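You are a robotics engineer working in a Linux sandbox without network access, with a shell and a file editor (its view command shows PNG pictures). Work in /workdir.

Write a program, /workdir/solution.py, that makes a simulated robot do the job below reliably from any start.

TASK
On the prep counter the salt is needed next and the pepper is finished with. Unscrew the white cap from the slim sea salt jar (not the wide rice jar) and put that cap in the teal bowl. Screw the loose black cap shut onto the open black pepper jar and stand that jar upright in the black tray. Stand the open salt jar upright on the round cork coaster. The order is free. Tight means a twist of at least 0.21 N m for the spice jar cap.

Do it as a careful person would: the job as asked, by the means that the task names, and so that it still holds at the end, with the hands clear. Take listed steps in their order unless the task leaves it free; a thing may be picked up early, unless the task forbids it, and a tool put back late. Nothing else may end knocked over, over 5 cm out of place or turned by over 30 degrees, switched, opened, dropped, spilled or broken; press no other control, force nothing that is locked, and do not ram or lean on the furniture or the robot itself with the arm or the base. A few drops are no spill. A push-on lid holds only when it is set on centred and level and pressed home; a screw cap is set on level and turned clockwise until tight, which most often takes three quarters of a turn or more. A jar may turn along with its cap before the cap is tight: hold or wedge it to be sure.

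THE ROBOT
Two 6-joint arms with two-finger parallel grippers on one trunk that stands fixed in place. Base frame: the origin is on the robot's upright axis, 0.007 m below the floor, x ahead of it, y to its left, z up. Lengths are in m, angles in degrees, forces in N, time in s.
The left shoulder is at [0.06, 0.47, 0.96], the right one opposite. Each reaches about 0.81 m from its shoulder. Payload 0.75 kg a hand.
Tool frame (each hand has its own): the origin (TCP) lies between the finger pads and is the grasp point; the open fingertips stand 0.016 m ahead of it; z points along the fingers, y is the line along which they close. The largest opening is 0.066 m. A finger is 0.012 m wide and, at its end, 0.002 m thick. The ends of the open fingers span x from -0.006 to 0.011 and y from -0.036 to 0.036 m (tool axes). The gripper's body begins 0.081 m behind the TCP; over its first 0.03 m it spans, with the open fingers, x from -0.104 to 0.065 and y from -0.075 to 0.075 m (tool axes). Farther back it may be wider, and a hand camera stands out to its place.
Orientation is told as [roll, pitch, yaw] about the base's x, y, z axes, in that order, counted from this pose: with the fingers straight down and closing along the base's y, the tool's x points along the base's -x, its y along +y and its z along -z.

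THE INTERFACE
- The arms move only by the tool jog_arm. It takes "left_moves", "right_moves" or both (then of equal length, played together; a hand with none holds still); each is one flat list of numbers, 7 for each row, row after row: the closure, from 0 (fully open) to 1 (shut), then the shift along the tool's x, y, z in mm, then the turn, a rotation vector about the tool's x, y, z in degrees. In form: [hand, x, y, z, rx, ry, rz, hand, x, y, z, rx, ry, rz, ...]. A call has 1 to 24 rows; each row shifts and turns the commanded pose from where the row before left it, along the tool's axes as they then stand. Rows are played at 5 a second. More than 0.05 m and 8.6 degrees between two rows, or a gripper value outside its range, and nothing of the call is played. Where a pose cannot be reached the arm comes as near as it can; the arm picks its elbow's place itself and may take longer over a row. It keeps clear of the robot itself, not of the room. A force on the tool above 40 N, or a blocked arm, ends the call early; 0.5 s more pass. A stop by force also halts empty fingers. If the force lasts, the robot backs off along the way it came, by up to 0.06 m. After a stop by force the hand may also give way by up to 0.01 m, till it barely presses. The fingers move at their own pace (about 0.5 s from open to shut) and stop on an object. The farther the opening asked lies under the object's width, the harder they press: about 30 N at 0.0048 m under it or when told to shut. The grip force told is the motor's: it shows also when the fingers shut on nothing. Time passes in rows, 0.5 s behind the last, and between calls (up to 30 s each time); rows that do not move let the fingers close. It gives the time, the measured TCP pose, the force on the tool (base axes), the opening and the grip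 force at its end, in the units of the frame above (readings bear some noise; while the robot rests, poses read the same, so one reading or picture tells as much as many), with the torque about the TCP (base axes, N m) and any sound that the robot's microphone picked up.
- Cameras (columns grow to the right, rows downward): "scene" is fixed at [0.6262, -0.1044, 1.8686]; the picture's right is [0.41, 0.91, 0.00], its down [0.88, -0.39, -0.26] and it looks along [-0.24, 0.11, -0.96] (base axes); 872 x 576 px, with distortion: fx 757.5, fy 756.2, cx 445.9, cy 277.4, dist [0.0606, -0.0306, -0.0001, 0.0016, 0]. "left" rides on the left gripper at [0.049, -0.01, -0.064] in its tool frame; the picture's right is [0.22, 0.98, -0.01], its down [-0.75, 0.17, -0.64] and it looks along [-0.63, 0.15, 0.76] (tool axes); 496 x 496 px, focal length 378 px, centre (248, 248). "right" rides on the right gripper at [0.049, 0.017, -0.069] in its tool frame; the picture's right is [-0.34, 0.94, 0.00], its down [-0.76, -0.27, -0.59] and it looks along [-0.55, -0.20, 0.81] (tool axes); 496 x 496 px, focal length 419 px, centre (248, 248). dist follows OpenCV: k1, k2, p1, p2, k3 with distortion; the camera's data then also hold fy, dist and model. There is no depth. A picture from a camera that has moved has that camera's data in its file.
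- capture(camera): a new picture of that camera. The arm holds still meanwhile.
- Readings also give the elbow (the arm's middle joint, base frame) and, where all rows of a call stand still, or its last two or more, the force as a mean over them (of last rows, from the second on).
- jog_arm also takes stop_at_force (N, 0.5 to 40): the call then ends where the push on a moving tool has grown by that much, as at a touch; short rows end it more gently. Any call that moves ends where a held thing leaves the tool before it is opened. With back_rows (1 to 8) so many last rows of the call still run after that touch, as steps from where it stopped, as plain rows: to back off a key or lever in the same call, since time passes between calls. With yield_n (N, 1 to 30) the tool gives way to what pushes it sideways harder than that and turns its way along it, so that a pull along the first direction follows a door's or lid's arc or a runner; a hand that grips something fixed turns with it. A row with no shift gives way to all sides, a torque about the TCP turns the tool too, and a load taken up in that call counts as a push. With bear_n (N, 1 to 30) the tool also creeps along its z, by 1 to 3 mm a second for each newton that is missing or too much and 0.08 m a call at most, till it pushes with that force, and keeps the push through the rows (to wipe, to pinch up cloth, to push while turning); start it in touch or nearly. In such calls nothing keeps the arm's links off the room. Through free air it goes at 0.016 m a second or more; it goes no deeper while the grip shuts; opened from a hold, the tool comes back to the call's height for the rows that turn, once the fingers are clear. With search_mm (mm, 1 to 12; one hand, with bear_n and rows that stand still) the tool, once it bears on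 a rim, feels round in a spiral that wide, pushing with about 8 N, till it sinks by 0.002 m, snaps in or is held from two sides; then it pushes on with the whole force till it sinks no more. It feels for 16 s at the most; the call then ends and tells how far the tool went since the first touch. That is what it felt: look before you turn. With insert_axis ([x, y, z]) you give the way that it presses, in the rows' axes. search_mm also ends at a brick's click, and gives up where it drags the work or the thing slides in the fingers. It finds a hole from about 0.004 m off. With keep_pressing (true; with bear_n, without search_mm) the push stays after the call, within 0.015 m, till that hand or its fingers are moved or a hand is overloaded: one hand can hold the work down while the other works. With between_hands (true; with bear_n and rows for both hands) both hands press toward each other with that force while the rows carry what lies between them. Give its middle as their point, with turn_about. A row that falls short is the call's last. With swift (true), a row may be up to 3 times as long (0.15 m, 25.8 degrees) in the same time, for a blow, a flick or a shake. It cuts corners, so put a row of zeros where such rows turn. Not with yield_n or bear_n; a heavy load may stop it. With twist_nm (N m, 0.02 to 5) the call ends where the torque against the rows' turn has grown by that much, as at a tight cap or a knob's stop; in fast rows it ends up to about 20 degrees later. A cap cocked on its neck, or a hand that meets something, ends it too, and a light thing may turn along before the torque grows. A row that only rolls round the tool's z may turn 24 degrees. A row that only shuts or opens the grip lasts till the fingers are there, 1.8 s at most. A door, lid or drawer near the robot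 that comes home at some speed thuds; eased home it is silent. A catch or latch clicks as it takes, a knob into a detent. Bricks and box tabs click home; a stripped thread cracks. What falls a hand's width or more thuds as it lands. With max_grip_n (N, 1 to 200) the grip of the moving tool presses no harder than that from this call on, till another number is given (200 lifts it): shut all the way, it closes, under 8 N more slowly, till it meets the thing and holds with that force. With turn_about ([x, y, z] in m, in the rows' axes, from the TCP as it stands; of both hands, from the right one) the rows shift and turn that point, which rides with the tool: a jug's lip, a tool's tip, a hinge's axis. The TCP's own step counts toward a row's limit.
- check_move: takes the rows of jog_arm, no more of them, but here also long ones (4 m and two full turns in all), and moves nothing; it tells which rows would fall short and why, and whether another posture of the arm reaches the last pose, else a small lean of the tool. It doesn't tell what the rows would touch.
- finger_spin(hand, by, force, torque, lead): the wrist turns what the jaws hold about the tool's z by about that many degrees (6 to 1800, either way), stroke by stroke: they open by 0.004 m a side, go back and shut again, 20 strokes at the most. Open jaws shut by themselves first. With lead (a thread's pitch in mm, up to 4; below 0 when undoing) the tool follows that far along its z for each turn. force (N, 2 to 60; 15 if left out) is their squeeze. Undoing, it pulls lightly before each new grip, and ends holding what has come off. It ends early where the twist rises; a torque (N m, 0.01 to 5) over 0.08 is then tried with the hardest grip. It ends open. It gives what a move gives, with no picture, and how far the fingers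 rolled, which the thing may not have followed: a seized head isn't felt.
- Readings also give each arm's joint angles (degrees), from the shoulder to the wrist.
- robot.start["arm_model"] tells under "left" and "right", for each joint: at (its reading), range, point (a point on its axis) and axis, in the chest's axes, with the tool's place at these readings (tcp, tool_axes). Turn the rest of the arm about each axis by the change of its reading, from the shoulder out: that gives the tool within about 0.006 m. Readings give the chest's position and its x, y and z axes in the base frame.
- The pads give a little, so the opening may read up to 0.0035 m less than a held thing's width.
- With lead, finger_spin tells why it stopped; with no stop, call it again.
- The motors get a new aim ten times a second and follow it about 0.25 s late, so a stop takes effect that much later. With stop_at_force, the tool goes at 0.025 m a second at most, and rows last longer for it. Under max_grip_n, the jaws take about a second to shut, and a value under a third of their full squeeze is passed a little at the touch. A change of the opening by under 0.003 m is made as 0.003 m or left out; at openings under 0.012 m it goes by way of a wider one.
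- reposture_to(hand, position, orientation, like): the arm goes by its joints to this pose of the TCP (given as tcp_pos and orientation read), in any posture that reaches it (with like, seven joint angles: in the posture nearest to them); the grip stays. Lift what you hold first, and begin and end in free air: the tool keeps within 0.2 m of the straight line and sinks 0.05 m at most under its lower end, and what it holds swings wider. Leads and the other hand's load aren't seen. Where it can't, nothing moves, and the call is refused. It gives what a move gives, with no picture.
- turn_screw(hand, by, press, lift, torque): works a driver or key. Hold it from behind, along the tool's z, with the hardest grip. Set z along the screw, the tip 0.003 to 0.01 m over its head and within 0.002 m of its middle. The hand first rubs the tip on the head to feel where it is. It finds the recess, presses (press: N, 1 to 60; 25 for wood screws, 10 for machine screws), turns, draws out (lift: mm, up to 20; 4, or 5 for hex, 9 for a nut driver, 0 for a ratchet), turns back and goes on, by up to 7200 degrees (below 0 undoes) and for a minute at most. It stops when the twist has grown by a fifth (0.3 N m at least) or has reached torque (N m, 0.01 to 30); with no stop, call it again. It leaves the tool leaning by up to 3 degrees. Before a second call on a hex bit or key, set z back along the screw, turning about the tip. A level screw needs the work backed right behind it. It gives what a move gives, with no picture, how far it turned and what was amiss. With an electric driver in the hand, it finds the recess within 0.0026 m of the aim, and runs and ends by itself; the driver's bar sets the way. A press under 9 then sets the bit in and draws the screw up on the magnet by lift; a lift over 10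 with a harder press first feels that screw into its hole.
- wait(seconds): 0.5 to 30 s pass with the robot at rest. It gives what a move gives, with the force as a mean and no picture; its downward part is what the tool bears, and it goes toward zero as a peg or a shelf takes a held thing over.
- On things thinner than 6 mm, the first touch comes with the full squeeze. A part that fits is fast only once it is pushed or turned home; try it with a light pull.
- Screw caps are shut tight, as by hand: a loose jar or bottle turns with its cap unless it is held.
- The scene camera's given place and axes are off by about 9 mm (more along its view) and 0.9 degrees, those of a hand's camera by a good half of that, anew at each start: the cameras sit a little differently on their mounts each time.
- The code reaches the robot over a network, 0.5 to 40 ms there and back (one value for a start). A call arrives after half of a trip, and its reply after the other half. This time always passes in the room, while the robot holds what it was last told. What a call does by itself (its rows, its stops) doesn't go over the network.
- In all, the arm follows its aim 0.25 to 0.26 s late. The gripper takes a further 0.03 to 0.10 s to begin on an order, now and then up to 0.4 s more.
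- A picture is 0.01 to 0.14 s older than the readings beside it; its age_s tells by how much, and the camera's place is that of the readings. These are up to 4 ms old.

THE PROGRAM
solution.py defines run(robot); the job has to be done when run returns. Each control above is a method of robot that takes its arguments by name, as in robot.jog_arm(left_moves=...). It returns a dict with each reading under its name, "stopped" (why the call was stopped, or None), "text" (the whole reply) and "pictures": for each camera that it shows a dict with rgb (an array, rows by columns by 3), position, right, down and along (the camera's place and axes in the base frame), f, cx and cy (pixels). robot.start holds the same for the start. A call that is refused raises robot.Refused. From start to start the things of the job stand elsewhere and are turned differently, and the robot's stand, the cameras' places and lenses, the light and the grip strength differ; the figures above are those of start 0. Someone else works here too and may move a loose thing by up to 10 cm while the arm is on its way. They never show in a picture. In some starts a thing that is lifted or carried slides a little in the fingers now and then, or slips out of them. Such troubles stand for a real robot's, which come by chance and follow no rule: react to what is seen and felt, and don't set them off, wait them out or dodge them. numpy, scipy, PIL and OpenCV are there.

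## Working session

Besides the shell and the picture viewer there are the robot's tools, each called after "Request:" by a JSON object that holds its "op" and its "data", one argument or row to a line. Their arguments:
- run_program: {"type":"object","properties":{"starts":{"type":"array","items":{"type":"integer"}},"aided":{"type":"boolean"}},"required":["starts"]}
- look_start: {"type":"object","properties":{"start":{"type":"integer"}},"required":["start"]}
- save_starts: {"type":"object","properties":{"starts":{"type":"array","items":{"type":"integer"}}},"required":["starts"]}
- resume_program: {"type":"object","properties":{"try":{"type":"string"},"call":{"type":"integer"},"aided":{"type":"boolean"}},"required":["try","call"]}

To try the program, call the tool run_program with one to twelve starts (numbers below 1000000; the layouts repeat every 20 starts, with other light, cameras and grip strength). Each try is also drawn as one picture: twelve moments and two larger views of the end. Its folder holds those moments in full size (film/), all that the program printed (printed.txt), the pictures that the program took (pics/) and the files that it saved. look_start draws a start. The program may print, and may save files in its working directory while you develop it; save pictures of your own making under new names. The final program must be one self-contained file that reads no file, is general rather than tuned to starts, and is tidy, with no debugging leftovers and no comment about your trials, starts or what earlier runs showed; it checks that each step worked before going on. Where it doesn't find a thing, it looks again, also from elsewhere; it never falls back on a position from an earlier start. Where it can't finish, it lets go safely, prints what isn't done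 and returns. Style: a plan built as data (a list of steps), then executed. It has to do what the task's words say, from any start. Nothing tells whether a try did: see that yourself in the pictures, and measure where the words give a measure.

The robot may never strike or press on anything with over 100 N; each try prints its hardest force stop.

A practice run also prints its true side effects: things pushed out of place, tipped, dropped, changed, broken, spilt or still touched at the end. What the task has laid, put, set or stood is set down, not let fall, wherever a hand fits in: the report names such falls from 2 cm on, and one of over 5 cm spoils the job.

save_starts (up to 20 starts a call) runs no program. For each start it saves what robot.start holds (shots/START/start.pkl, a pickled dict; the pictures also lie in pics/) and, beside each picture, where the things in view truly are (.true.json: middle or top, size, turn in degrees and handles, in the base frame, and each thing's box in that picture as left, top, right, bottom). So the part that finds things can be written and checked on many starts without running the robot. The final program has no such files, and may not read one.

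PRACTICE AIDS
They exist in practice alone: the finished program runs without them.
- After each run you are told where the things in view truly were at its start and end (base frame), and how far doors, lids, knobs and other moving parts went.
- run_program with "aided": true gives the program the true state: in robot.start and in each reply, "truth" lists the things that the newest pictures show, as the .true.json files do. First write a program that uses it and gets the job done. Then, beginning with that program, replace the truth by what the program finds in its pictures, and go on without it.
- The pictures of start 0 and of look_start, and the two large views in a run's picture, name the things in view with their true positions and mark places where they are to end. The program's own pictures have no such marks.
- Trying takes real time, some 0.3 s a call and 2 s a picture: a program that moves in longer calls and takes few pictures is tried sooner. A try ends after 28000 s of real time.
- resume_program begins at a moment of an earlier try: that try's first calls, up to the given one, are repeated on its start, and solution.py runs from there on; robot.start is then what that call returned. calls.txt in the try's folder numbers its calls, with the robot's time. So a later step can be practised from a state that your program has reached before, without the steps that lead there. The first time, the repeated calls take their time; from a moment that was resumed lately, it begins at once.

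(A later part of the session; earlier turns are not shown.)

```bash
cd /workdir && cat dev/p5_room.py
```

```text
# ---------------------------------------------------------------- the room

class Room:
    """The counter and the things on it, as the cameras have last shown them."""
    AREA = np.array([[0.22, -0.56], [0.84, 0.5]])
    CELL = 0.002
    LOOKOUTS = [(0.3, 0.2, 1.2, 90), (0.38, 0.12, 1.17, 75), (0.26, 0.4, 1.2, 95), (0.42, 0.32, 1.18, 85)]

    def __init__(self, robot, arms):
        self.robot, self.arms = robot, arms
        self.counter, self.scene_frame, self.edge, self.view = COUNTER_GUESS, None, None, None
        self.things = dict.fromkeys([BLACK_CAP, SALT, PEPPER, *PLACES])
        self.bystanders = []
        self.wary = True        # whether a thing counts as gone when a part view does not show it

    def capture(self, camera):
        return View(self.robot.capture(camera=camera)["pictures"][camera])

    def calibrate(self):
        calibration = Calibration(self.capture("scene"), self.arms)
        for arm in self.arms:
            for x, y, z, dip, roll, skew in calibration.STATIONS:
                arm.swing(Pose(np.array([x, -arm.side * y, z]), dip, arm.side * roll, arm.side * skew))
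                calibration.add(arm, self.capture(arm.name))
            arm.swing(arm.home)
        calibration.solve()
        self.counter, self.scene_frame = calibration.counter, calibration.scene_frame
        self.edge = front_edge(self.scene_view(), self.counter)

    def scene_view(self):
        if self.scene_frame is None:
            raise Impossible("the cameras are not calibrated")
        view = self.capture("scene")
        view.position, view.axes = self.scene_frame
        for arm in self.arms:
            for solid in arm.solids():
                view.hide(solid)
        return view

    def hand_view(self, arm):
        view = self.capture(arm.name)
        view.position, view.axes = arm.camera_frame((view.position, view.axes), arm.joints())
        for finger in arm.solids()[:2]:
            view.hide(finger)
        return view

    def knows(self, kind):
        return self.things.get(kind) is not None and self.things[kind].score > 0

    def others(self, *kinds):
        return [thing for thing in self.things.values() if thing and thing.kind not in kinds] + self.bystanders

    def change(self, kind, new_kind):
        self.things[new_kind] = replace(self.things.pop(kind), kind=new_kind)

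    def margin(self, points):
        """How far points lie behind the counter's front edge."""
        return points[..., 0] - self.edge[0] - self.edge[1] * points[..., 1]

    def search(self, view, kind, area, in_sight, least):
        """The likeliest thing of a kind in an area, stood on what lies under it; or None."""
        for thing in detect(view, self.counter, kind, area, in_sight, least):
            if self.margin(thing.foot) > 0:
                floors = [other.kind.floor for other in self.others(kind) if other.beside(thing.foot) < 0]
                ray = view.position - thing.foot - kind.mark_height * UP
                return replace(thing, foot=thing.foot + max(floors, default=0) * ray / ray[2])
        return None

    def locate(self, view, kind):
        """A thing as a view shows it: unchanged if it is hidden, and with a score of 0 if it is gone."""
        known = self.things[kind]
        if known is None:
            return self.search(view, kind, self.AREA, kind.least_sight, 0.6)
        near = self.search(view, kind, square(known.foot, 0.012), 0.3, 0.35)
        score, sight = near.score if near else 0, known.in_sight(view)
        if score < 0.75:
            area = square(known.foot, 0.12) if known.score else self.AREA
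            elsewhere = self.search(view, kind, area, kind.least_sight, max(score + 0.2, 0.72))
            if elsewhere:
                return elsewhere
        if near:
            return near if sight > 0.9 else replace(known, score=score)
        return known if sight < (0.4 if self.wary else 0.9) else replace(known, score=0)

    def survey(self):
        """Look at everything through the scene camera. Returns the things that have been moved."""
        self.view = self.scene_view()
        carried = {arm.load.kind: arm.carried() for arm in self.arms if arm.load}
        moved = []
        for kind in CAPS + JARS + PLACES:
            if kind in carried:
                self.things[kind] = carried[kind]
            elif kind in self.things:
                before, self.things[kind] = self.things[kind], self.locate(self.view, kind)
                if before and length(self.things[kind].foot - before.foot) > 0.004 + 0.15 * kind.radius:
                    moved.append(kind)
            if self.things.get(kind) and kind not in PLACES:
                self.view.hide(self.things[kind].hull())
        return moved

    def watch(self, *kinds):
        """Make sure that nothing has been moved, and that these things are still there."""
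        changed = self.survey() + [kind for kind in kinds if not self.knows(kind)]
        if changed:
            raise Setback(f"the {changed[0].name} is not where it was")

    def take_stock(self):
        """A survey that takes in the tall jars which are no part of the job."""
        self.survey()
        self.bystanders = []
        self.bystanders = [thing for kind in BYSTANDERS
                           for thing in detect(self.view, self.counter, kind, self.AREA, kind.least_sight, 0.55)
                           if self.margin(thing.foot) > 0.04 and self.bareness(thing.foot[None]) < 0.8
                           and all(other.beside(thing.foot) > 0.7 * kind.radius for other in self.others())]

    def find(self, *kinds):
        """Look for those of these things whose places are not known, with the hands' cameras too."""
        for kind in kinds:
            if kind not in self.things:
                raise Impossible(f"there is no {kind.name}")
            if not self.knows(kind):
                self.survey()
            for arm in self.arms:
                self.look_round(arm, kind)
            if not self.knows(kind):
                raise Impossible(f"the {kind.name} is nowhere to be seen")

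    def look_round(self, arm, kind):
        for x, y, z, dip in self.LOOKOUTS:
            if not self.knows(kind):
                arm.swing(Pose(np.array([x, -arm.side * y, z]), dip))
                view = self.hand_view(arm)
                self.things[kind] = self.search(view, kind, square(view.position, 0.33), 0.8, 0.65) or self.things[kind]
        if arm.goal is not arm.home:
            arm.swing(arm.home)

    def bareness(self, spots):
        """From 0 to 1, how much the surroundings of each spot look like bare counter."""
        bare = np.nan_to_num(speckledness(self.view, self.counter, self.AREA, self.CELL), nan=0.6)
        cells = (spots[:, :2] - self.AREA[0]) / self.CELL
        return sample(ndimage.uniform_filter(bare, 25), cells[:, ::-1])


# ---------------------------------------------------------------- planning

# Ways to grip a thing: dip, roll, skew.
JAR_GRIPS = [(dip, 0, skew) for dip in (45, 55, 36, 30, 66, LEAST_DIP) for skew in (0, -20, 20, -40, 40)]
HOLDING_GRIPS = [(HOLDING_DIP, 0, skew) for skew in (-20, 20, -35, 35)]
UPRIGHT_GRIPS = [(90, roll, 0) for roll in (90, -90, 60, -60, 120, -120, 30, -30, 0, 155, -155)]
CAP_GRIPS = UPRIGHT_GRIPS + [(dip, 0, skew) for dip in (70, 60, 50) for skew in (0, -30, 30)]
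BOWL_OPENING = 0.046


@dataclass(frozen=True)
class Option:
    """One way to do something. The cost grows as the arm stretches and as the hand comes near other things."""
    cost: float = np.inf
    arm: Arm = None
    pose: Pose = None

    def required(self, purpose):
        if self.cost == np.inf:
            raise Setback(f"no hand can {purpose}")
        return self


def cheapest(options):
    return min([Option(), *options], key=lambda option: option.cost)


def grip_pose(arm, thing, dip, roll, skew):
    """Where the hand is when it grips a standing thing."""
    if thing.kind in CAPS:
        return Pose(thing.foot + (0.019 if dip == 90 else 0.021) * UP, dip, roll, skew)
    if dip > HOLDING_DIP:
        return Pose(thing.foot + 0.6 * thing.kind.height * UP, dip, roll, skew)
    cos, sin = cos_sin(dip)
    camera_depth = (arm.mount[0][0] + 0.018) * cos + (arm.mount[0][2] - 0.017) * sin
    short = -0.004 * np.array(cos_sin(arm.bearing(thing.foot) + skew))
    return Pose(thing.foot + at_height(short, camera_depth + 0.006), dip, roll, skew)


def turning_pose(turner, jar, holder, hold):
    """Where a hand is in mid stroke on a jar's cap, turned so that it fits beside the holding hand."""
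    height = 0.101 if jar.kind is SALT else 0.109
    return Pose(jar.foot + height * UP, 90, turner.bearing(jar.foot) - holder.bearing(hold.position) - hold.skew)


def holding_hand(hold, counter):
    """Stand-ins for the hand that holds a jar, for the other hand to keep clear of."""
    back = -at_height(cos_sin(hold.arm.bearing(hold.pose.position) + hold.pose.skew), 0)
    return [Thing(Kind("hand", radius, height, None, 0, 0), at_height(hold.pose.position + distance * back, counter))
            for distance, radius, height in ((0.08, 0.08, 0.11), (0.125, 0.045, 0.2), (0.2, 0.05, 0.16),
                                             (0.29, 0.05, 0.2))]


def strain(arm, pose, others, opening=FULL_OPENING):
    """The cost of a pose among other things."""
    if not arm.reaches(pose):
        return np.inf
    skin = pose.position + arm.skin(opening) @ arm.axes_at(pose).T
    gap = min((other.gap(skin).min() for other in others), default=1)
    if gap < 0.003:
        return np.inf
    return ramp(arm.stretch(pose), 0.52, FULL_STRETCH) ** 2 + 2 * ramp(gap, 0.03, 0.003) ** 2


class Planner:
    """Chooses hands, grips, spots and routes."""
    HANDLING = 0.5          # the cost of picking a thing up at all

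    def __init__(self, room):
        self.room, self.arms = room, room.arms

    @staticmethod
    def upright_pick(arm, cap, others):
        """The best grip that keeps a cap square to the tool's axis."""
        poses = [grip_pose(arm, cap, *grip) for grip in UPRIGHT_GRIPS]
        return cheapest(Option(strain(arm, pose, others, CAP_OPENING), arm, pose) for pose in poses)

    @lru_cache
    def into_bowl(self, arm, bowl):
        """How a hand gets a cap lowest into the bowl without touching the rim."""
        middle, others = bowl.foot, self.room.others(WHITE_CAP)
        outward = at_height(cos_sin(arm.bearing(middle)), 0)
        poses = [Pose(middle + shift * outward + height * UP, dip) for height in np.arange(0.035, 0.064, 0.002)
                 for shift in (-0.005, 0, -0.01, 0.005, -0.015, 0.01, -0.02) for dip in range(84, 29, -3)]
        return cheapest(Option(0.3 * strain(arm, pose, others, BOWL_OPENING)
                               + 50 * (pose.position[2] - middle[2] - 0.035), arm, pose) for pose in poses)

    def transfer(self, thing, foot):
        """The best grip for carrying a thing to another foot."""
        others, options = self.room.others(thing.kind), []
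        for arm in self.arms:
            for rank, grip in enumerate(CAP_GRIPS if thing.kind in CAPS else JAR_GRIPS):
                poses = [grip_pose(arm, each, *grip) for each in (thing, replace(thing, foot=foot))]
                if thing.kind in CAPS or all(arm.reaches(pose.raised(0.03)) for pose in poses):
                    cost = self.HANDLING + 0.007 * rank + sum(strain(arm, pose, others) for pose in poses)
                    options.append(Option(cost + 0.5 * length(foot - thing.foot), arm, poses[0]))
        return cheapest(options)

    def goal_foot(self, place):
        return self.room.things[place].foot + place.floor * UP

    def delivery(self, arm, place):
        """How an arm gets its load into or onto a place."""
        if place is BOWL:
            return self.into_bowl(arm, self.room.things[BOWL])
        pose = arm.placing(self.goal_foot(place))
        return Option(strain(arm, pose, self.room.others(arm.load.kind)), arm, pose)

    def pick_for(self, thing, place):
        """The best grip for bringing a thing to a place in one go."""
        if place is not BOWL:
            return self.transfer(thing, self.goal_foot(place))
        others = self.room.others(thing.kind)
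        return cheapest(Option(strain(arm, pose, others) + self.delivery(arm, BOWL).cost, arm, pose)
                        for arm in self.arms for pose in [grip_pose(arm, thing, *grip) for grip in CAP_GRIPS])

    def stopover(self, thing, place):
        """The thing where one hand can take it to a place from: as a rule, where it is."""
        if self.pick_for(thing, place).cost < 3.5:
            return thing
        return self.best_spot(thing, self.room.others(thing.kind), lambda spot: self.pick_for(spot, place).cost)

    def aside(self, arm, others):
        """The nearest good pose in which to set a load down on the counter."""
        poses = [(cost, arm.placing(spot.foot)) for cost, spot in self.free_spots(arm.load.kind, others)]
        return cheapest(Option(cost + strain(arm, pose, others) + 5 * length(pose.position - arm.goal.position),
                               arm, pose) for cost, pose in poses).required(f"set the {arm.load.kind.name} down")

    def teamwork(self, jar, others):
        """The best hold on a jar for the other hand to turn its cap."""
        options = []
        for holder, turner in (self.arms, self.arms[::-1]):
            bowl = self.room.things[BOWL] if jar.kind is SALT else None
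            handover = min(self.into_bowl(turner, bowl).cost, 4) if bowl else 0
            for grip in HOLDING_GRIPS:
                hold = grip_pose(holder, jar, *grip)
                turning = turning_pose(turner, jar, holder, hold)
                cost = strain(turner, turning, others) + handover + 0.005 * abs(hold.skew)
                if cost < np.inf and 65 < abs(turning.roll) < 120:
                    options.append(Option(cost + strain(holder, hold, others), holder, hold))
        return cheapest(options)

    def free_spots(self, kind, others):
        """Places on the open counter for a thing, each with a cost for being near the edge or ill seen."""
        spots = at_height(lattice(np.arange(0.3, 0.53, 0.015), np.arange(-0.45, 0.45, 0.015)), self.room.counter)
        space = np.min([other.beside(spots) for other in others], axis=0) - kind.radius
        shown = self.room.view.inside(self.room.view.project(spots + kind.height * UP), 30)
        spots = spots[(space > 0.012) & (self.room.margin(spots) > 0.035) & shown]
        costs = 0.6 * ramp(self.room.margin(spots), 0.09, 0.03) ** 2 + ramp(self.room.bareness(spots), 0.45, 0.1)
        return [(cost, Thing(kind, spot)) for cost, spot in zip(costs, spots)]

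    def best_spot(self, thing, others, use):
        """The thing where `use` of it costs least, counting the way there. It may stay where it is."""
        on_counter = thing.foot[2] < self.room.counter + 0.002
        best, least = thing, use(thing) + (0 if on_counter else 1)
        spots = [(cost + use(spot), spot) for cost, spot in self.free_spots(thing.kind, others)]
        for cost, spot in sorted(spots, key=lambda each: each[0]):
            if cost + self.HANDLING + 0.5 * length(spot.foot - thing.foot) < least:
                cost += self.transfer(thing, spot.foot).cost
                if cost < least:
                    best, least = spot, cost
        if least == np.inf:
            raise Impossible(f"there is no room to handle the {thing.kind.name}")
        return best

    @staticmethod
    def lifted(arm, pose, z):
        """A carrying pose at another height; a jar has to stay upright."""
        height = z - pose.position[2]
        return arm.above(pose, height) if arm.load.kind in CAPS else pose.raised(height)

    def clear_height(self, arm, pose, others):
        """How high the TCP has to be over a pose for hand and load to clear everything."""
        load = replace(arm.load, foot=arm.axes_at(pose) @ arm.load.foot).hull()
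        z = self.room.counter + 0.02 - load[:, 2].min()
        for _ in range(2):
            high = self.lifted(arm, pose, z)
            points = high.position + np.r_[arm.skin(BOWL_OPENING) @ arm.axes_at(high).T, load]
            z += max((other.foot[2] + other.kind.height + 0.018 - points[other.beside(points) < 0.012, 2]).max(initial=0)
                     for other in others)
        return z

    def route(self, arm, target, others):
        """Level legs, each a first and a last pose, that carry a load low to above a target."""
        way = (target.position - arm.goal.position) * [1, 1, 0]
        across = np.cross(UP, way) / max(length(way), 0.1)
        routes = []
        for bulge in (0, 0.03, -0.03, 0.06, -0.06, 0.1, -0.1, 0.15, -0.15):
            poses = [arm.goal.towards(target, share).shifted(bulge * np.sin(np.pi * share) * across)
                     for share in np.linspace(0, 1, int(np.hypot(length(way), 2 * bulge) / 0.09) + 2)]
            legs, cost = [], 0.15 * abs(bulge)
            for first, last in zip(poses, poses[1:]):
                z = max(self.clear_height(arm, first.towards(last, share), others) for share in np.linspace(0, 1, 6))
                legs.append([self.lifted(arm, pose, z) for pose in (first, last)])
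                cost += (not arm.reaches(legs[-1][1])) + 0.1 * ramp(self.room.margin(last.position), 0.04, 0)
            heights = [last.position[2] for _, last in legs]
            routes.append((cost + np.mean(heights) + max(heights), legs))
        return min(routes, key=lambda each: each[0])[1]
```

```bash
cd /workdir && cat dev/p4_vision.py
```

```text
# ---------------------------------------------------------------- finding things

def mean_seen(values):
    """The mean of those samples that are in sight."""
    seen = np.isfinite(values)
    return np.where(seen, values, 0).sum(0) / np.maximum(seen.sum(0), 1)


class Probe:
    """Reads a view all round each cell of a level grid.

    Brightness and colour are logarithms, and zero for the counter's lighter speckles.
    """
    MID_COUNTER = grid(np.arange(0.34, 0.58, 0.004), np.arange(-0.45, 0.45, 0.004))

    def __init__(self, view, counter, height, area, cell, border):
        self.cell, self.pad = cell, int(border / cell) + 2
        plane = grid(*[np.arange(low - self.pad * cell, high + self.pad * cell, cell)
                       for low, high in zip(*area)])
        self.cells = plane[self.pad:-self.pad, self.pad:-self.pad]
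        shown = at_height(self.MID_COUNTER, counter)
        colours = view.unwarp(view.rgb, shown)[view.sees(shown)]
        if len(colours) < 200:
            colours = view.rgb[view.clear > 0.5]
        colours = colours[np.argsort(colours.sum(1))[len(colours) // 3:]]
        points = at_height(plane, counter + height)
        flat = (view.unwarp(view.rgb, points) + np.float32(4)) / np.float32(np.median(colours, 0) + 4)
        flat[~view.sees(points)] = np.nan
        self.light = np.log(flat.mean(2))
        self.red = np.log(flat[..., 0] / flat[..., 1])
        self.yellow = np.log(flat[..., 1] / flat[..., 2])
        self.in_sight = 1.0         # the share of the last reading's samples that were in sight

    def at(self, layer, offsets):
        rows, columns = self.cells.shape[:2]
        corners = np.round(offsets[:, :2] / self.cell).astype(int) + self.pad
        values = np.stack([layer[i:i + rows, j:j + columns] for i, j in corners])
        self.in_sight = np.isfinite(values).mean(0)
        return values

    def rings(self, layer, *radii, count=24):
        return self.at(layer, np.concatenate([circle(radius, count=count) for radius in radii]))

    def disc(self, radius):
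        """A disc's brightness, unevenness and greyness, and all round how much brighter it is outside."""
        tint = np.hypot(*[mean_seen(self.rings(layer, 0.6 * radius)) for layer in (self.red, self.yellow)])
        inner = self.rings(self.light, 0.25 * radius, 0.5 * radius, 0.75 * radius, count=16)
        level = mean_seen(inner)
        edge = -self.rings(self.light, radius - 0.0022) + self.rings(self.light, radius + 0.003)
        return level, mean_seen(abs(inner - level)), ramp(tint, 0.3, 0.18), edge

    def patch(self, layer, radius):
        """How well a disc is filled with a colour that ends at its edge."""
        inner = mean_seen(self.rings(layer, 0.5 * radius, radius - 0.003))
        return inner * (1 - mean_seen(self.rings(layer, radius + 0.005)))


def white_disc(probe, radius):
    level, uneven, grey, edge = probe.disc(radius)
    return ramp(level, -0.3, 0.05) * ramp(uneven, 0.06, 0.02) * grey * mean_seen(ramp(edge, -0.02, -0.14))


def white_ring(probe, radius):
    ring = probe.rings(probe.light, radius - 0.0018)
    _, uneven, grey, edge = probe.disc(radius)
    return (mean_seen(ramp(ring, -0.1, 0.15)) * ramp(uneven, 0.015, 0.04) * grey
            * mean_seen(ramp(edge, -0.03, -0.25)))


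def black_disc(probe, radius):
    level, uneven, grey, edge = probe.disc(radius)
    return ramp(level, 0.0, -0.2) * ramp(uneven, 0.09, 0.03) * grey * mean_seen(ramp(abs(edge), 0.04, 0.25))


def dark_ring(probe, radius):
    ring = probe.rings(probe.light, radius - 0.0018)
    _, uneven, grey, edge = probe.disc(radius)
    return (mean_seen(ramp(ring, -0.1, -0.35)) * ramp(uneven, 0.035, 0.075) * grey
            * mean_seen(ramp(edge, 0.03, 0.35)))


def coloured_disc(probe, radius):
    return probe.patch(ramp(abs(probe.red) - 0.4 * abs(probe.yellow), 0.0, 0.08) * ramp(abs(probe.red), 0.1, 0.2),
                       radius)


def cork_disc(probe, radius):
    return probe.patch(ramp(probe.yellow, 0.07, 0.14) * ramp(abs(probe.red - 0.3 * probe.yellow), 0.14, 0.06),
                       radius)


def teal_rim(probe, radius):
    inner = mean_seen(ramp(probe.rings(probe.light, 0.6 * radius, 0.75 * radius), -0.7, -0.3))
    rim = np.fmin.reduce([probe.rings(probe.red, radius + step) for step in np.arange(-0.003, 0.0031, 0.001)])
    return inner * mean_seen(ramp(rim, -0.05, -0.16))


def tray_outline(inset, yaw):
    """Points along the tray's sides, drawn in by `inset`."""
    along, across = np.linspace(-0.055, 0.055, 7), np.linspace(-0.035, 0.035, 5)
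    half = np.r_[np.c_[along, np.full(7, TRAY.radius - inset)],
                 np.c_[np.full(5, TRAY.radius + TRAY.oblong - inset), across]]
    return at_height(np.r_[half, -half], 0) @ about_z(yaw).T


def black_oblong(probe, yaw):
    inner = probe.at(probe.light, tray_outline(0.005, yaw))
    edge = probe.at(probe.light, tray_outline(-0.004, yaw)) - inner
    return mean_seen(ramp(inner, -0.35, -0.6) * ramp(edge, 0.15, 0.6))


@dataclass(frozen=True)
class Kind:
    """What a thing measures, and the mark by which it is known."""
    name: str
    radius: float
    height: float
    mark: object
    mark_radius: float
    mark_height: float
    floor: float = 0.0      # how high things stand that are put in or on it
    oblong: float = 0.0     # by how much half of its length exceeds half of its width

    @property
    def least_sight(self):
        """How much of its outline has to show for it to be known at a new place."""
        return 0.85 if self.radius < 0.03 else 0.55


SALT = Kind("salt jar", 0.021, 0.096, white_disc, 0.0191, 0.096)
OPEN_SALT = Kind("open salt jar", 0.021, 0.093, white_ring, 0.0198, 0.076)
WHITE_CAP = Kind("white cap", 0.0195, 0.016, white_disc, 0.0191, 0.016)
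PEPPER = Kind("pepper jar", 0.023, 0.103, dark_ring, 0.0214, 0.072)
SHUT_PEPPER = Kind("shut pepper jar", 0.023, 0.106, black_disc, 0.0208, 0.106)
BLACK_CAP = Kind("black cap", 0.021, 0.018, black_disc, 0.0208, 0.018)
COASTER = Kind("coaster", 0.05, 0.007, cork_disc, 0.048, 0.007, floor=0.007)
BOWL = Kind("bowl", 0.063, 0.054, teal_rim, 0.061, 0.053, floor=0.006)
TRAY = Kind("tray", 0.055, 0.03, black_oblong, 0.07, 0.028, floor=0.004, oblong=0.02)
BYSTANDERS = (Kind("rice jar", 0.047, 0.114, white_disc, 0.0463, 0.113),
              Kind("lentil jar", 0.047, 0.114, coloured_disc, 0.0463, 0.113),
              Kind("other spice jar", 0.023, 0.106, coloured_disc, 0.0208, 0.106))
CAPS = WHITE_CAP, BLACK_CAP
JARS = SALT, OPEN_SALT, SHUT_PEPPER, PEPPER
PLACES = COASTER, BOWL, TRAY

# The edges that a close look from above shows: radius, height, the angles round the
# thing from the camera's side, and 1 where it is brighter outside or -1 where inside.
NEAR, FAR = np.arange(-65, 66, 5), np.arange(75, 286, 5)
LABEL_TOP = 0.0222, 0.0715, NEAR, 1
EDGES = {SALT: [(0.0193, 0.096, FAR, -1)],
         WHITE_CAP: [(0.0193, 0.016, FAR, -1)],
         BLACK_CAP: [(0.0208, 0.018, FAR, 1), (0.0208, 0.0, NEAR, 1)],
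         SHUT_PEPPER: [(0.0208, 0.106, FAR, 1), LABEL_TOP],
         PEPPER: [(0.0214, 0.085, NEAR, 1), (0.0214, 0.0855, FAR, 1), (0.0171, 0.0905, NEAR, -1),
                  (0.018, 0.085, FAR, -1), LABEL_TOP]}


@dataclass(frozen=True, eq=False)
class Thing:
    """A thing at its place, which is the middle of its foot."""
    kind: Kind
    foot: np.ndarray
    yaw: float = 0.0
    score: float = 1.0

    def beside(self, points):
        """How far points lie outside its outline, seen from above."""
        if not self.kind.oblong:
            return length(points[..., :2] - self.foot[:2]) - self.kind.radius
        corner = 0.015
        over = abs((points - self.foot) @ about_z(self.yaw))[..., :2] - [self.kind.oblong, 0] - self.kind.radius + corner
        return length(np.maximum(over, 0)) + np.minimum(over.max(-1), 0) - corner

    def gap(self, points):
        """How far points are from it; of a bowl or tray only the wall counts."""
        beside = self.beside(points)
        if self.kind in (BOWL, TRAY):
            beside = abs(beside + 0.002) - 0.002
        return np.maximum(beside, points[..., 2] - self.foot[2] - self.kind.height)

    def hull(self):
        return self.foot + np.r_[circle(self.kind.radius), circle(self.kind.radius, self.kind.height)]

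    def in_sight(self, view):
        return view.sees(self.foot + circle(self.kind.mark_radius + 0.003, self.kind.mark_height)).mean()


def square(centre, half):
    return np.array([centre[:2] - half, centre[:2] + half])


def detect(view, counter, kind, area, in_sight, least):
    """All things of a kind that a view shows in an area, the surest first."""
    probe = Probe(view, counter, kind.mark_height, area,
                  0.0015 if kind.radius < 0.05 else 0.002, 1.2 * kind.mark_radius + 0.005)
    if kind.oblong:
        turned = np.stack([kind.mark(probe, yaw) * (probe.in_sight >= in_sight) for yaw in range(0, 180, 5)])
        scores, yaws = turned.max(0), 5.0 * turned.argmax(0)
    else:
        scores = kind.mark(probe, kind.mark_radius) * (probe.in_sight >= in_sight)
        yaws = np.zeros_like(scores)
    things = []
    while scores.max() > least and len(things) < 8:
        best = np.unravel_index(scores.argmax(), scores.shape)
        distance = length(probe.cells - probe.cells[best])
        weights = np.maximum(scores - 0.85 * scores[best], 0) * (distance < 0.008)
        centre = (probe.cells * weights[..., None]).sum((0, 1)) / weights.sum()
        things.append(Thing(kind, at_height(centre, counter), yaws[best], scores[best]))
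        scores[distance < 1.5 * kind.radius] = 0
    return things


def speckledness(view, counter, area, cell):
    """From 0 to 1 for each cell of an area, how much it looks like bare counter; NaN out of sight."""
    probe = Probe(view, counter, 0.0, area, cell, 0.02)
    light = np.nan_to_num(probe.light)
    grain = ndimage.median_filter(abs(cv2.GaussianBlur(light, (0, 0), 0.7) - cv2.medianBlur(light, 5)), 5)
    plain = ramp(np.hypot(probe.red, probe.yellow), 0.18, 0.12) * ramp(probe.light, -1.0, -0.7)
    bare = plain * ramp(grain / np.median(grain[plain > 0.5]), 0.35, 0.7)
    return probe.at(bare, np.zeros((1, 2)))[0]


def front_edge(view, counter):
    """The counter's front edge, as its x at y = 0 and its slope."""
    area, cell = np.array([[0.12, -0.5], [0.5, 0.5]]), 0.002
    bare = speckledness(view, counter, area, cell)
    rise = ndimage.convolve1d(bare, np.r_[np.ones(10), -np.ones(10)], axis=0)
    lines, y = lattice(np.arange(0.22, 0.4, cell), np.arange(-0.16, 0.16, 0.005)), np.arange(-0.49, 0.49, 0.004)
    cells = (np.stack(np.broadcast_arrays(lines[:, :1] + lines[:, 1:] * y, y), -1) - area[0]) / cell
    return lines[sample(np.nan_to_num(rise), cells[..., ::-1]).sum(1).argmax()]


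def edge_points(kind, towards):
    """Points of a thing's edges from its foot, and for each the way to its brighter side.

    The camera lies `towards`.
    """
    points, brighter = [], []
    for radius, height, angles, side in EDGES[kind]:
        outward = np.stack(cos_sin(angles + np.degrees(np.arctan2(towards[1], towards[0]))), -1)
        points.append(at_height(radius * outward, height))
        brighter.append(at_height(side * outward, 0))
    return np.concatenate(points), np.concatenate(brighter)


def measure(views, kind, foot):
    """Where a thing stands that is within a centimetre of a foot, from its edges in close views; or None."""
    images = [np.sqrt(cv2.GaussianBlur(view.grey, (0, 0), 1)) for view in views]
    edges = [edge_points(kind, view.position - foot) for view in views]
    sideways = np.arange(-0.01, 0.0101, 0.001)
    feet = foot + lattice(sideways, sideways, np.arange(-0.004, 0.0041, 0.001))
    contrast = np.zeros(len(feet))
    for view, image, (points, brighter) in zip(views, images, edges):
        light, dark = [view.project(feet[:, None] + points + side * brighter) for side in (0.0007, -0.0007)]
        contrast += (np.clip(sample(image, light) - sample(image, dark), -1, 1) * sample(view.clear, light)).sum(1)
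    start = feet[contrast.argmax()]
    spread = np.array([0.004, 0.004, 0.002, 0.005])     # of the place, and of the size as a share

    def placed(points, values):
        return start + values[:3] + points * [1 + values[3], 1 + values[3], 1]

    def errors(values):
        misses = [((view.project(placed(points, values)) - found) * normals).sum(1)
                  for view, points, found, normals in matches]
        return np.r_[values / spread, soften(np.concatenate(misses))]

    best = np.zeros(4)
    for reach in (0.0012, 0.0007):
        matches, expected = [], 0
        for view, image, (points, brighter) in zip(views, images, edges):
            where = placed(points, best)
            pixels = view.project(where)
            normals = (view.project(where + 1e-4 * np.cross(UP, brighter)) - pixels)[:, ::-1] * [-1, 1]
            normals /= length(normals)[:, None]
            scale = view.lens[0, 0] / length(view.position - where).mean()
            found, step = strongest_edges(image, pixels, normals, reach * scale)
            good = view.sees(where) & (step > 0.15)
            expected += view.sees(where).sum()
            matches.append((view, points[good], found[good], normals[good] / (0.0002 * scale)))
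        best = least_squares(errors, best, x_scale=spread).x
    agreeing = (abs(errors(best)[4:]) < 1.4).sum()
    trace("measure", kind.name, (start + best[:3] - foot) * 1000, round(best[3] * 1000), agreeing, expected, "contrast", (np.array([contrast.max(), contrast[length((feet - start)[:, :2]) > 0.0021].max()]) / expected).round(2))
    return start + best[:3] if agreeing >= max(15, 0.4 * expected) else None
```

```bash
cd /workdir && cat dev/p3_calib.py dev/wrap.py dev/build.sh dev/sum.sh dev/ctx.sh dev/lib.py dev/ed.py
```

```text
# ---------------------------------------------------------------- calibration

class Sighting:
    """Points of the counter that both the scene camera and a hand's camera show."""
    WOBBLE = np.array([0.0007] * 3 + [0.12] * 3)       # how far a hand's camera strays from any model
    BLUR = 0.025                                       # pixels, in the mean of all matches

    def __init__(self, arm, view, told, scene, points, pixels):
        self.arm, self.view, self.told, self.joints = arm, view, told, arm.joints()
        self.rays, self.pixels = (points - scene.position) @ scene.axes, pixels
        level = self.misses(points, view.position, view.axes)
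        self.sway = np.array([self.misses(points, view.position + step[:3], turn(step[3:]) @ view.axes) - level
                              for step in np.diag(self.WOBBLE)]).T
        self.explain = np.linalg.solve(self.sway.T @ self.sway + np.eye(6), self.sway.T)

    def misses(self, points, position, axes):
        misses = self.view.pixels((points - position) @ axes) - self.pixels
        return misses.ravel() / (self.BLUR * np.sqrt(len(points)))

    def errors(self, scene_frame, counter):
        """How far the camera is from where the model has it, then what is left in the pixels."""
        origin, rays = scene_frame[0], self.rays @ scene_frame[1].T
        camera = self.arm.camera_frame(self.told, self.joints)
        misses = self.misses(origin + rays * (counter - origin[2]) / rays[:, 2:], *camera)
        stray = self.explain @ misses
        return np.r_[stray, misses - self.sway @ stray]


class Calibration:
    """Finds the true joint angles, camera places and counter height.

    The hand cameras' pictures of the counter's speckles are matched to the scene
    camera's, and each hand camera is also set against its own fingers.
    """
    CELL = 0.0015
    PATCH = 10
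    SCENE_SPREAD = [0.009, 0.009, 0.018, 0.7, 0.7, 0.7, 0.015]
    TCP_SPREAD = [0.002, 0.002, 0.005]
    MOUNT_SPREAD = [0.005] * 3 + [0.4] * 3
    ARM_SPREAD = [1.5, 0.5, 0.7, 3, 3, 3] + MOUNT_SPREAD + [0.015, 0.01, 0.003]
    # Where a hand takes its pictures: x, y towards its own side, z, dip, roll, skew.
    STATIONS = [(0.45, 0.4, 1.08, 100, -50, 0), (0.3, 0.45, 1.12, 30, -160, 0), (0.44, 0.1, 1.13, 30, -130, -20),
                (0.4, -0.11, 1.13, 12, -130, 20), (0.34, 0.02, 1.08, 65, 0, 0), (0.36, -0.1, 1.13, 26, 130, 20),
                (0.4, 0.0, 1.13, 12, 130, -25), (0.42, 0.25, 1.13, 35, 110, 0), (0.3, 0.2, 1.09, 90, 60, 0),
                (0.36, 0.12, 1.08, 90, -20, 0)]

    def __init__(self, scene, arms):
        self.scene, self.arms = scene, arms
        self.plane = at_height(grid(np.arange(0.22, 0.82, self.CELL), np.arange(-0.6, 0.6, self.CELL)),
                               COUNTER_GUESS)
        self.speckles = self.texture(scene)
        self.sightings = []
        self.pictures = {arm: [] for arm in arms}
        self.fingers = {}
        self.scene_frame = scene.position, scene.axes
        self.counter = COUNTER_GUESS

    def texture(self, view):
        flat = view.unwarp(np.log(view.grey + 20), self.plane)
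        return np.clip(cv2.GaussianBlur(flat, (0, 0), 0.8) - cv2.GaussianBlur(flat, (0, 0), 3), -0.15, 0.15)

    def match_patches(self, view, reach, least):
        """Points of the scene camera's counter, and the pixels at which a hand's view shows them."""
        own, half = self.texture(view), self.PATCH
        padded = np.pad(self.speckles, reach)
        cells = grid(*[np.arange(half, size - half, half) for size in own.shape]).reshape(-1, 2)
        centres = view.project(self.plane[cells[:, 0], cells[:, 1]])
        shown = view.inside(centres, 20)
        points, pixels = [], []
        for (row, column), pixel in zip(cells[shown], centres[shown]):
            patch = own[row - half:row + half + 1, column - half:column + half + 1]
            if patch.std() < 0.012:
                continue
            area = padded[row - half:row + half + 2 * reach + 1, column - half:column + half + 2 * reach + 1]
            scores = cv2.matchTemplate(area, patch, cv2.TM_CCOEFF_NORMED)
            _, best, _, (j, i) = cv2.minMaxLoc(scores)
            if best > least and 0 < min(i, j) and max(i, j) < 2 * reach:
                low, high = scores[[i - 1, i], [j, j - 1]], scores[[i + 1, i], [j, j + 1]]
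                shift = np.array([i, j]) - reach + (high - low) / (2 * (2 * best - low - high) + 1e-9)
                points.append(self.plane[row, column] + at_height(shift * self.CELL, 0))
                pixels.append(pixel)
        return np.array(points), np.array(pixels)

    def add(self, arm, view):
        """Take in a picture of a hand's camera. Tells whether the counter was recognised in it."""
        told = view.position, view.axes
        self.pictures[arm].append(view)
        for reach, least, slack in ((40, 0.5, 2.0), (6, 0.6, 1.0), (3, 0.7, 0.5)):
            points, pixels = self.match_patches(view, reach, least)
            if len(points) < 10:
                return False
            _, good = cv2.findHomography(pixels, points[:, :2] / self.CELL, cv2.RANSAC, slack)
            if good is None or good.sum() < 10:
                return False
            points, pixels = points[good.ravel() > 0], pixels[good.ravel() > 0]
            spin, shift = cv2.solvePnPRefineLM(points, pixels, view.lens, view.distortion,
                                               cv2.Rodrigues(view.axes.T)[0],
                                               (-view.axes.T @ view.position).reshape(3, 1))
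            view.axes = cv2.Rodrigues(spin)[0].T
            view.position = -view.axes @ shift.ravel()
        if len(points) < 40 or length(view.position - told[0]) > 0.1:
            return False
        self.sightings.append(Sighting(arm, view, told, self.scene, points, pixels))
        return True

    @staticmethod
    def finger_outline(view, width, position, axes):
        """Pixels along the fingers' edges and their outward normals, for a camera at this mount."""
        one = FINGER_EDGES + [0, width / 2, 0]
        edges = np.concatenate([one * [1, -1, 1], one[:, ::-1]])
        share = np.linspace(0.15, 0.85, 10)[:, None]
        points = edges[:, :1] * (1 - share) + edges[:, 1:] * share
        pixels = view.pixels((points - position[..., None, None, :]) @ axes)
        normals = (pixels[..., -1:, ::-1] - pixels[..., :1, ::-1]) * [1, -1]
        return pixels, normals / length(normals)[..., None]

    def finger_errors(self, arm, mount_error):
        view, width, found, good = self.fingers[arm]
        pixels, normals = self.finger_outline(view, width, *arm.true_mount(mount_error))
        return soften(((found - pixels) * normals).sum(-1)[good] / 0.6)

    def find_fingers(self, arm):
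        """Find the open fingers' edges in the blend of a hand's pictures."""
        view, width = self.pictures[arm][0], float(arm.read("width"))
        blend = cv2.GaussianBlur(np.mean([shot.grey for shot in self.pictures[arm]], 0), (0, 0), 1)
        shifts = grid(*[np.arange(-0.015, 0.0151, 0.0015)] * 3).reshape(-1, 3)
        pixels, normals = self.finger_outline(view, width, arm.mount[0] + shifts, arm.mount[1])
        rise = sample(np.sqrt(blend), pixels + 5 * normals) - sample(np.sqrt(blend), pixels - 5 * normals)
        error = np.r_[shifts[np.clip(rise, -3, 3).mean((1, 2)).argmax()], 0, 0, 0]
        for reach in (9, 5, 3):
            pixels, normals = self.finger_outline(view, width, *arm.true_mount(error))
            found, rise = strongest_edges(blend, pixels, normals, reach)
            self.fingers[arm] = view, width, found, (rise > 10) & view.inside(found)
            error = least_squares(lambda e: np.r_[self.finger_errors(arm, e), e / self.MOUNT_SPREAD],
                                  error, x_scale=self.MOUNT_SPREAD).x
        return error

    def apply(self, values):
        self.scene_frame = self.scene.position + values[:3], turn(values[3:6]) @ self.scene.axes
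        self.counter = COUNTER_GUESS + values[6]
        for arm, own in zip(self.arms, values[7:].reshape(len(self.arms), -1)):
            arm.offsets, arm.mount_error, arm.shift = np.split(own, [6, 12])

    def solve(self):
        """Fit everything to all the pictures, leaving out any that does not agree with the rest."""
        spread = np.array(self.SCENE_SPREAD + self.ARM_SPREAD * len(self.arms))
        guess = np.concatenate([np.zeros(7)] + [np.pad(self.find_fingers(arm), (6, 3)) for arm in self.arms])

        def errors(scaled):
            self.apply(scaled * spread)
            return np.concatenate([scaled] + [arm.misreading() / self.TCP_SPREAD for arm in self.arms]
                                  + [self.finger_errors(arm, arm.mount_error) for arm in self.arms]
                                  + [each.errors(self.scene_frame, self.counter) for each in self.sightings])

        while all(sum(each.arm is arm for each in self.sightings) >= 4 for arm in self.arms):
            self.apply(least_squares(errors, guess / spread, method="lm", ftol=1e-4).x * spread)
            misfits = [length(each.errors(self.scene_frame, self.counter)[:6]) for each in self.sightings]
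            if max(misfits) < 6:
                return
            del self.sightings[int(np.argmax(misfits))]
        raise Setback("the hand cameras did not recognise the counter")




import pickle, time, traceback
np.set_printoptions(precision=3, suppress=True, linewidth=220)
_LOG, _DEPTH, _JOB, _N = [], [0], [], [0]
def _fmt(x):
    if isinstance(x, Arm): return x.name
    if isinstance(x, Kind): return x.name
    if isinstance(x, Pose): return f"P({(x.position*1000).round(1)} {x.dip:.0f}/{x.roll:.0f}/{x.skew:.0f})"
    if isinstance(x, Thing): return f"{x.kind.name}@{(x.foot*1000).round(1)}s{x.score:.2f}"
    if isinstance(x, Option): return f"O({x.cost:.2f} {_fmt(x.arm)} {_fmt(x.pose)})"
    if isinstance(x, (list, tuple)): return "[" + " ".join(_fmt(y) for y in x[:30]) + "]"
    if isinstance(x, float): return f"{x:.4g}"
    if isinstance(x, View): return "view"
    return str(x)
def _wrap(cls, name, args=True):
    f = getattr(cls, name)
    def g(self, *a, **k):
        job = _JOB[0] if _JOB else None
        head = "  " * _DEPTH[0] + f"#{_N[0]} t{job.arms[0].readings['t'] if job else 0:.0f} {getattr(self, 'name', '')}.{name} " + (" ".join(_fmt(x) for x in a) if args else "")
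        print(head); _DEPTH[0] += 1
        try: r = f(self, *a, **k)
        finally: _DEPTH[0] -= 1
        if r is not None: print("  " * _DEPTH[0] + f" -> {name}", _fmt(r))
        if cls is Arm:
            p, R = self.frame(); print("  " * _DEPTH[0] + "    err", ((p - self.goal.position) * 1000).round(1), turn_vector(R @ self.axes_at(self.goal).T).round(1), "F", self.read("ft_force"), "T", self.read("torque"), "w", self.read("width") * 1000, self.stopped or "")
        return r
    setattr(cls, name, g)
for _n in "hover inspect pick_up carry set_down relay clear_hands recover steady reach_for_cap twist lifts_off seat unscrew set_cap_on tighten put".split(): _wrap(Job, _n)
_wrap(Job, "work_spot", False)
for _n in "swing glide descend press set_opening roll_to".split(): _wrap(Arm, _n)
def _logview(name):
    f = getattr(Room, name)
    def g(self, *a):
        v = f(self, *a)
        _LOG.append(dict(tag=f"#{_N[0]}", cam=a[0].name if a else "scene", counter=self.counter, view=dict(v.__dict__, grey=None, clear=v.clear > 0), truth=_TRUTH[0], frames={b.name: b.frame() for b in self.arms}, widths={b.name: b.read("width") for b in self.arms}))
        print("  " * _DEPTH[0] + f"view {len(_LOG) - 1} {_LOG[-1]['cam']}")
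        return v
    setattr(Room, name, g)
_TRUTH = [None]; _SEEN = {}
_logview("scene_view"); _logview("hand_view")
_SIZES = {"salt": (.042, .093), "white": (.039, .016), "pepper": (.046, .103), "black": (.042, .018)}
def _true(kind):
    for key, (d, h) in _SIZES.items():
        if key in kind.name:
            return [t for t in _TRUTH[0] or [] if len(t.get("size", [])) == 3 and abs(t["size"][0] - d) < .0011 and abs(t["size"][2] - h) < .0011]
    return [t for t in _TRUTH[0] or [] if "centre" in t and kind.name in t["name"]]
_survey = Room.survey
def _s(self):
    r = _survey(self); out = []
    for k, t in self.things.items():
        if t is None: out.append(k.name + " NONE"); continue
        c = sorted(_true(k), key=lambda q: length(np.array(q["centre"][:2]) - t.foot[:2]))
        out.append(f"{k.name} {(t.foot[:2]*1000).round()} s{t.score:.2f}" + (f" e{((t.foot[:2] - c[0]['centre'][:2]) * 1000).round(1)}" + (f" TILT{c[0]['tilt']}" if c[0].get("tilt", 0) > 2 else "") if c else ""))
    print("  " * _DEPTH[0] + "survey", "; ".join(out), "MOVED " + _fmt(r) if r else "")
    return r
Room.survey = _s
_init = Job.__init__
class _Counting:
    def __init__(s, robot): s._r = robot; s.start = robot.start; s.Refused = robot.Refused
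    def __getattr__(s, n):
        f = getattr(s._r, n)
        def g(**k):
            _N[0] += 1; r = f(**k)
            if r.get("truth") is not None: _TRUTH[0] = r["truth"]
            extra = [l for l in r.get("text", "").split("\n") if l.strip() and not l.startswith(("t:", "left_", "right_", "chest", "truth"))]
            for l in extra:
                _SEEN[l[:25]] = _SEEN.get(l[:25], 0) + 1
            extra = [l[:300] for l in extra if _SEEN[l[:25]] < 6]
            if r.get("stopped") or extra: print("  !!", _N[0], n, r.get("stopped"), extra)
            return r
        return g
def _i(self, robot):
    _init(self, robot); _JOB.append(self)
Job.__init__ = _i
_cal = Room.calibrate
def _c(self):
    _cal(self); print("CAL", (float(self.counter), [x.tolist() for x in self.scene_frame], [(a.offsets.tolist(), a.mount_error.tolist(), a.shift.tolist()) for a in self.arms], self.edge.tolist()))
Room.calibrate = _c
_run = run
def run(robot):
    try: _run(_Counting(robot))
    except Exception: print(traceback.format_exc())
    pickle.dump(_LOG, open("log.pkl", "wb"))
    print(" " * 3000)
#!/bin/bash
# build.sh [final]
cd /workdir
if [ "$1" = final ]; then cat dev/p[1-6]_*.py | grep -v '^ *trace(' > solution.py
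else cat dev/p[0-6]_*.py dev/wrap.py > solution.py; fi
python -m py_compile solution.py && wc -l solution.py
#!/bin/bash
for d in "$@"; do echo "== $d $(( $(stat -c %Y $d/printed.txt) - $(stat -c %Y $d/solution.py) )) s, from $(stat -c %y $d/solution.py | cut -c12-16)"; grep -e '^Could' -e '^Not done' -e '^The job' -e Error -e '!! [0-9]* [a-z_]* [^N]' $d/printed.txt | cut -c1-170; done
#!/bin/bash
# ctx.sh run pattern before after [max]
grep -v -e '-> roll' -e '-> set_op' -e "taken" -e "!! [0-9]* [a-z_]* None \['stops" /workdir/runs/$1/printed.txt | grep -m ${5:-1} -B$3 -A$4 -e "$2" | sed 's/  */ /g' | cut -c1-${W:-200}
import glob,pickle,json,sys,time
for _f in sorted(glob.glob('/workdir/dev/p[0-9]_*.py')): exec(compile(open(_f).read(),_f,'exec'))
np.set_printoptions(precision=2,suppress=True,linewidth=200)
def mkview(d):
    v=View.__new__(View); v.__dict__.update(d); v.grey=v.rgb.astype(np.float32).mean(2)
    if v.clear is None: v.clear=np.ones(v.grey.shape,np.float32)
    v.clear=v.clear.astype(np.float32)
    return v
def draw(im,v,P,col=(255,0,0),k=1):
    for u in v.project(P).reshape(-1,2):
        if abs(u).max()<3000: cv2.circle(im,(int(((u[0]+.5)*k-.5)*16),int(((u[1]+.5)*k-.5)*16)),14,col,-1,cv2.LINE_AA,4)
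def sheet(ims,n,f='view/g.png'):
    ims=list(ims)
    while len(ims)%n: ims.append(ims[0]*0)
    cv2.imwrite('/workdir/'+f,np.vstack([np.hstack(ims[j:j+n]) for j in range(0,len(ims),n)])[:,:,::-1])
def logview(e):
    v=mkview(e['view'])
    if e['cam']!='scene' and e['view']['clear'] is None:
        p,R=e['frames'][e['cam']]
        for s in finger_solids(e['widths'][e['cam']]): v.hide(p+s@R.T)
    return v
def crop(v,p,size=.14,out=250,marks=()):
    u=v.project(p); s=v.lens[0,0]/length(v.position-p); k=out/(size*s)
    im=v.rgb.copy(); im[v.clear<.5,2]=np.maximum(im[v.clear<.5,2],90)
    im=cv2.warpAffine(im,np.array([[k,0,out/2-k*u[0]],[0,k,out/2-k*u[1]]]),(out,out),flags=cv2.INTER_CUBIC)
    for P,col in marks:
        for q in (v.project(P).reshape(-1,2)-u)*k+out/2:
            if abs(q).max()<2000: cv2.circle(im,(int(q[0]*16),int(q[1]*16)),12,col,-1,cv2.LINE_AA,4)
    return im
def edit(p,*pairs):
    p='/workdir/dev/'+p; s=open(p).read()
    for a,b in pairs:
        if isinstance(a,tuple):
            i=s.index(a[0]); j=s.index(a[1],i) if a[1] else len(s); s=s[:i]+b+s[j:]
        else:
            assert s.count(a)==1,(a,s.count(a)); s=s.replace(a,b)
    open(p,'w').write(s)
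```

```bash
cd /workdir && W=420 dev/ctx.sh 026_start26 'Could not' 12 3 2; echo ------; W=420 dev/ctx.sh 026_start20 'Could not' 3 1 1; echo -----; W=420 dev/ctx.sh 026_start24 'Could not' 3 1 1; echo ----;  W=420 dev/ctx.sh 026_start28 'Could not.*not where' 3 1 1
```

```text
 err [ 4.9 -1.3 -5.1] [-0.3 0.9 -0.3] F [11.2 -2.1 7.3] T [-0.13 -0.3 -0.04] w 65.9 
 view 44 scene
 survey coaster [ 548. -128.] s0.91 e[-0.1 0.8]; bowl [660. 102.] s1.00 e[0.6 0.1]; tray [362. 123.] s0.89 e[1.7 2.1]; open salt jar [ 549. -127.] s0.86 e[ 0.3 -0.2]; white cap [668. 99.] s1.00 e[0.2 0.1]; shut pepper jar [ 387. -146.] s0.99 e[-0.7 0.9] 
#659 t754 .relay shut pepper jar [ 0.387 -0.146 0.896]
#659 t754 .pick_up shut pepper jar O(0.77 right P([ 387.3 -146.1 959.7] 36/0/20))
 #659 t754 .hover right shut pepper jar P([ 387.3 -146.1 959.7] 36/0/20) 0.066
 #659 t754 right.swing P([ 387.3 -146.1 1081.1] 36/0/20)
 err [ 0.2 -1. -0.6] [-0.5 0.3 0. ] F [ 1.4 -0.6 6.8] T [-0.18 0.27 0.4 ] w 65.9 
 #661 t759 right.set_opening 0.066
 err [ 0.2 -1. -0.6] [-0.5 0.3 0. ] F [ 1.3 -1.6 7.2] T [-0.23 0.28 0.39] w 65.9 
 view 45 scene
 survey coaster [ 548. -128.] s0.87 e[-0.2 0.6]; bowl [660. 102.] s1.00 e[0.6 0.1]; tray [361. 123.] s0.91 e[1.4 1.7]; open salt jar [ 550. -127.] s0.86 e[0.7 0.1]; white cap [668. 99.] s1.00 e[0.2 0.1]; shut pepper jar [ 387. -146.] s0.00 e[-0.7 0.9] 
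Could not stand the pepper jar in the tray: the shut pepper jar is not where it was.
#663 t760 .recover 
 #663 t760 .clear_hands 
 #663 t760 right.swing P([ 300. -470. 1150.] 90/0/0)
--
#666 t763 .clear_hands shut pepper jar tray
 view 47 scene
 survey coaster [ 548. -128.] s0.88 e[-0.1 1.1]; bowl [660. 102.] s1.00 e[0.6 0.1]; tray [361. 123.] s0.90 e[1.4 1.8]; open salt jar [ 549. -127.] s0.85 e[ 0.2 -0.2]; white cap [668. 99.] s1.00 e[0.2 0.1]; shut pepper jar [ 387. -146.] s1.00 e[-0.6 0.7] 
#667 t763 .relay shut pepper jar [ 0.387 -0.146 0.896]
#667 t763 .pick_up shut pepper jar O(0.76 right P([ 387.4 -146.3 959.7] 36/0/20))
 #667 t763 .hover right shut pepper jar P([ 387.4 -146.3 959.7] 36/0/20) 0.066
 #667 t763 right.swing P([ 387.4 -146.3 1081.1] 36/0/20)
 err [-0.2 -1.1 -0.9] [-0.3 0.2 0.1] F [ 1.5 -1.3 6.9] T [-0.21 0.26 0.35] w 65.9 
 #669 t769 right.set_opening 0.066
 err [-0.2 -1.1 -0.9] [-0.3 0.2 0.1] F [ 2. -1.5 7.2] T [-0.2 0.28 0.37] w 65.9 
 view 48 scene
 survey coaster [ 548. -128.] s0.84 e[-0.1 0.8]; bowl [660. 102.] s1.00 e[0.6 0.1]; tray [362. 123.] s0.90 e[1.6 1.8]; open salt jar [ 550. -127.] s0.87 e[0.7 0. ]; white cap [668. 99.] s1.00 e[0.2 0.1]; shut pepper jar [ 387. -146.] s0.00 e[-0.6 0.7] 
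Could not stand the pepper jar in the tray: the shut pepper jar is not where it was.
#671 t770 .recover 
 #671 t770 .clear_hands 
 #671 t770 right.swing P([ 300. -470. 1150.] 90/0/0)
------
 err [ 0.5 1.4 -12.8] [1.2 0.8 0.3] F [-7.6 19.8 -2.1] T [0.23 0.2 0.22] w 65.9 
 view 41 scene
 survey coaster [541. -42.] s0.99 e[0.6 1.2]; bowl [677. 198.] s1.00 e[0.8 1.9]; tray [475. 257.] s0.93 e[ 1.8 -2.2]; open salt jar [541. -41.] s0.94 e[0.5 1.6]; white cap [683. 190.] s1.00 e[-0.1 1.4]; shut pepper jar [ 423. -141.] s0.00 e[0.1 0.7] 
Could not stand the pepper jar in the tray: the shut pepper jar is not where it was.
#545 t636 .recover 
-----
 err [ 0.4 -1. -1.5] [-0.5 0. 0. ] F [ 0.9 -1.4 6.4] T [-0.16 0.2 0.25] w 65.9 
 view 38 scene
 survey coaster [ 471. -157.] s0.97 e[-0.7 1. ]; bowl [629. 62.] s1.00 e[-1.8 0.6]; tray [383. 116.] s0.81 e[2.3 4.4]; open salt jar [ 475. -157.] s0.62 e[-0.9 -1.1]; white cap [636. 60.] s1.00 e[-0.3 0.7]; shut pepper jar [ 375. -149.] s0.00 e[0.4 0.8] 
Could not stand the pepper jar in the tray: the shut pepper jar is not where it was.
#527 t629 .recover 
----
 err [ 1. -0.7 -11.5] [-1. 0.6 -0.1] F [ -2. -15.1 -0.5] T [0.05 0.15 0.33] w 66.0 
 view 7 scene
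 survey black cap [ 360. -173.] s0.90 e[-0.4 1.6]; salt jar [317. 178.] s0.00 e[0.1 1.1]; pepper jar [ 499. -226.] s0.92 e[-0.6 5.1]; coaster [522. -72.] s1.00 e[0.3 2.5]; bowl [626. 138.] s1.00 e[0.2 1.1]; tray [431. 136.] s0.98 e[0.3 2.6] 
Could not unscrew the white cap from the salt jar: the salt jar is not where it was.
#119 t135 .recover 
```

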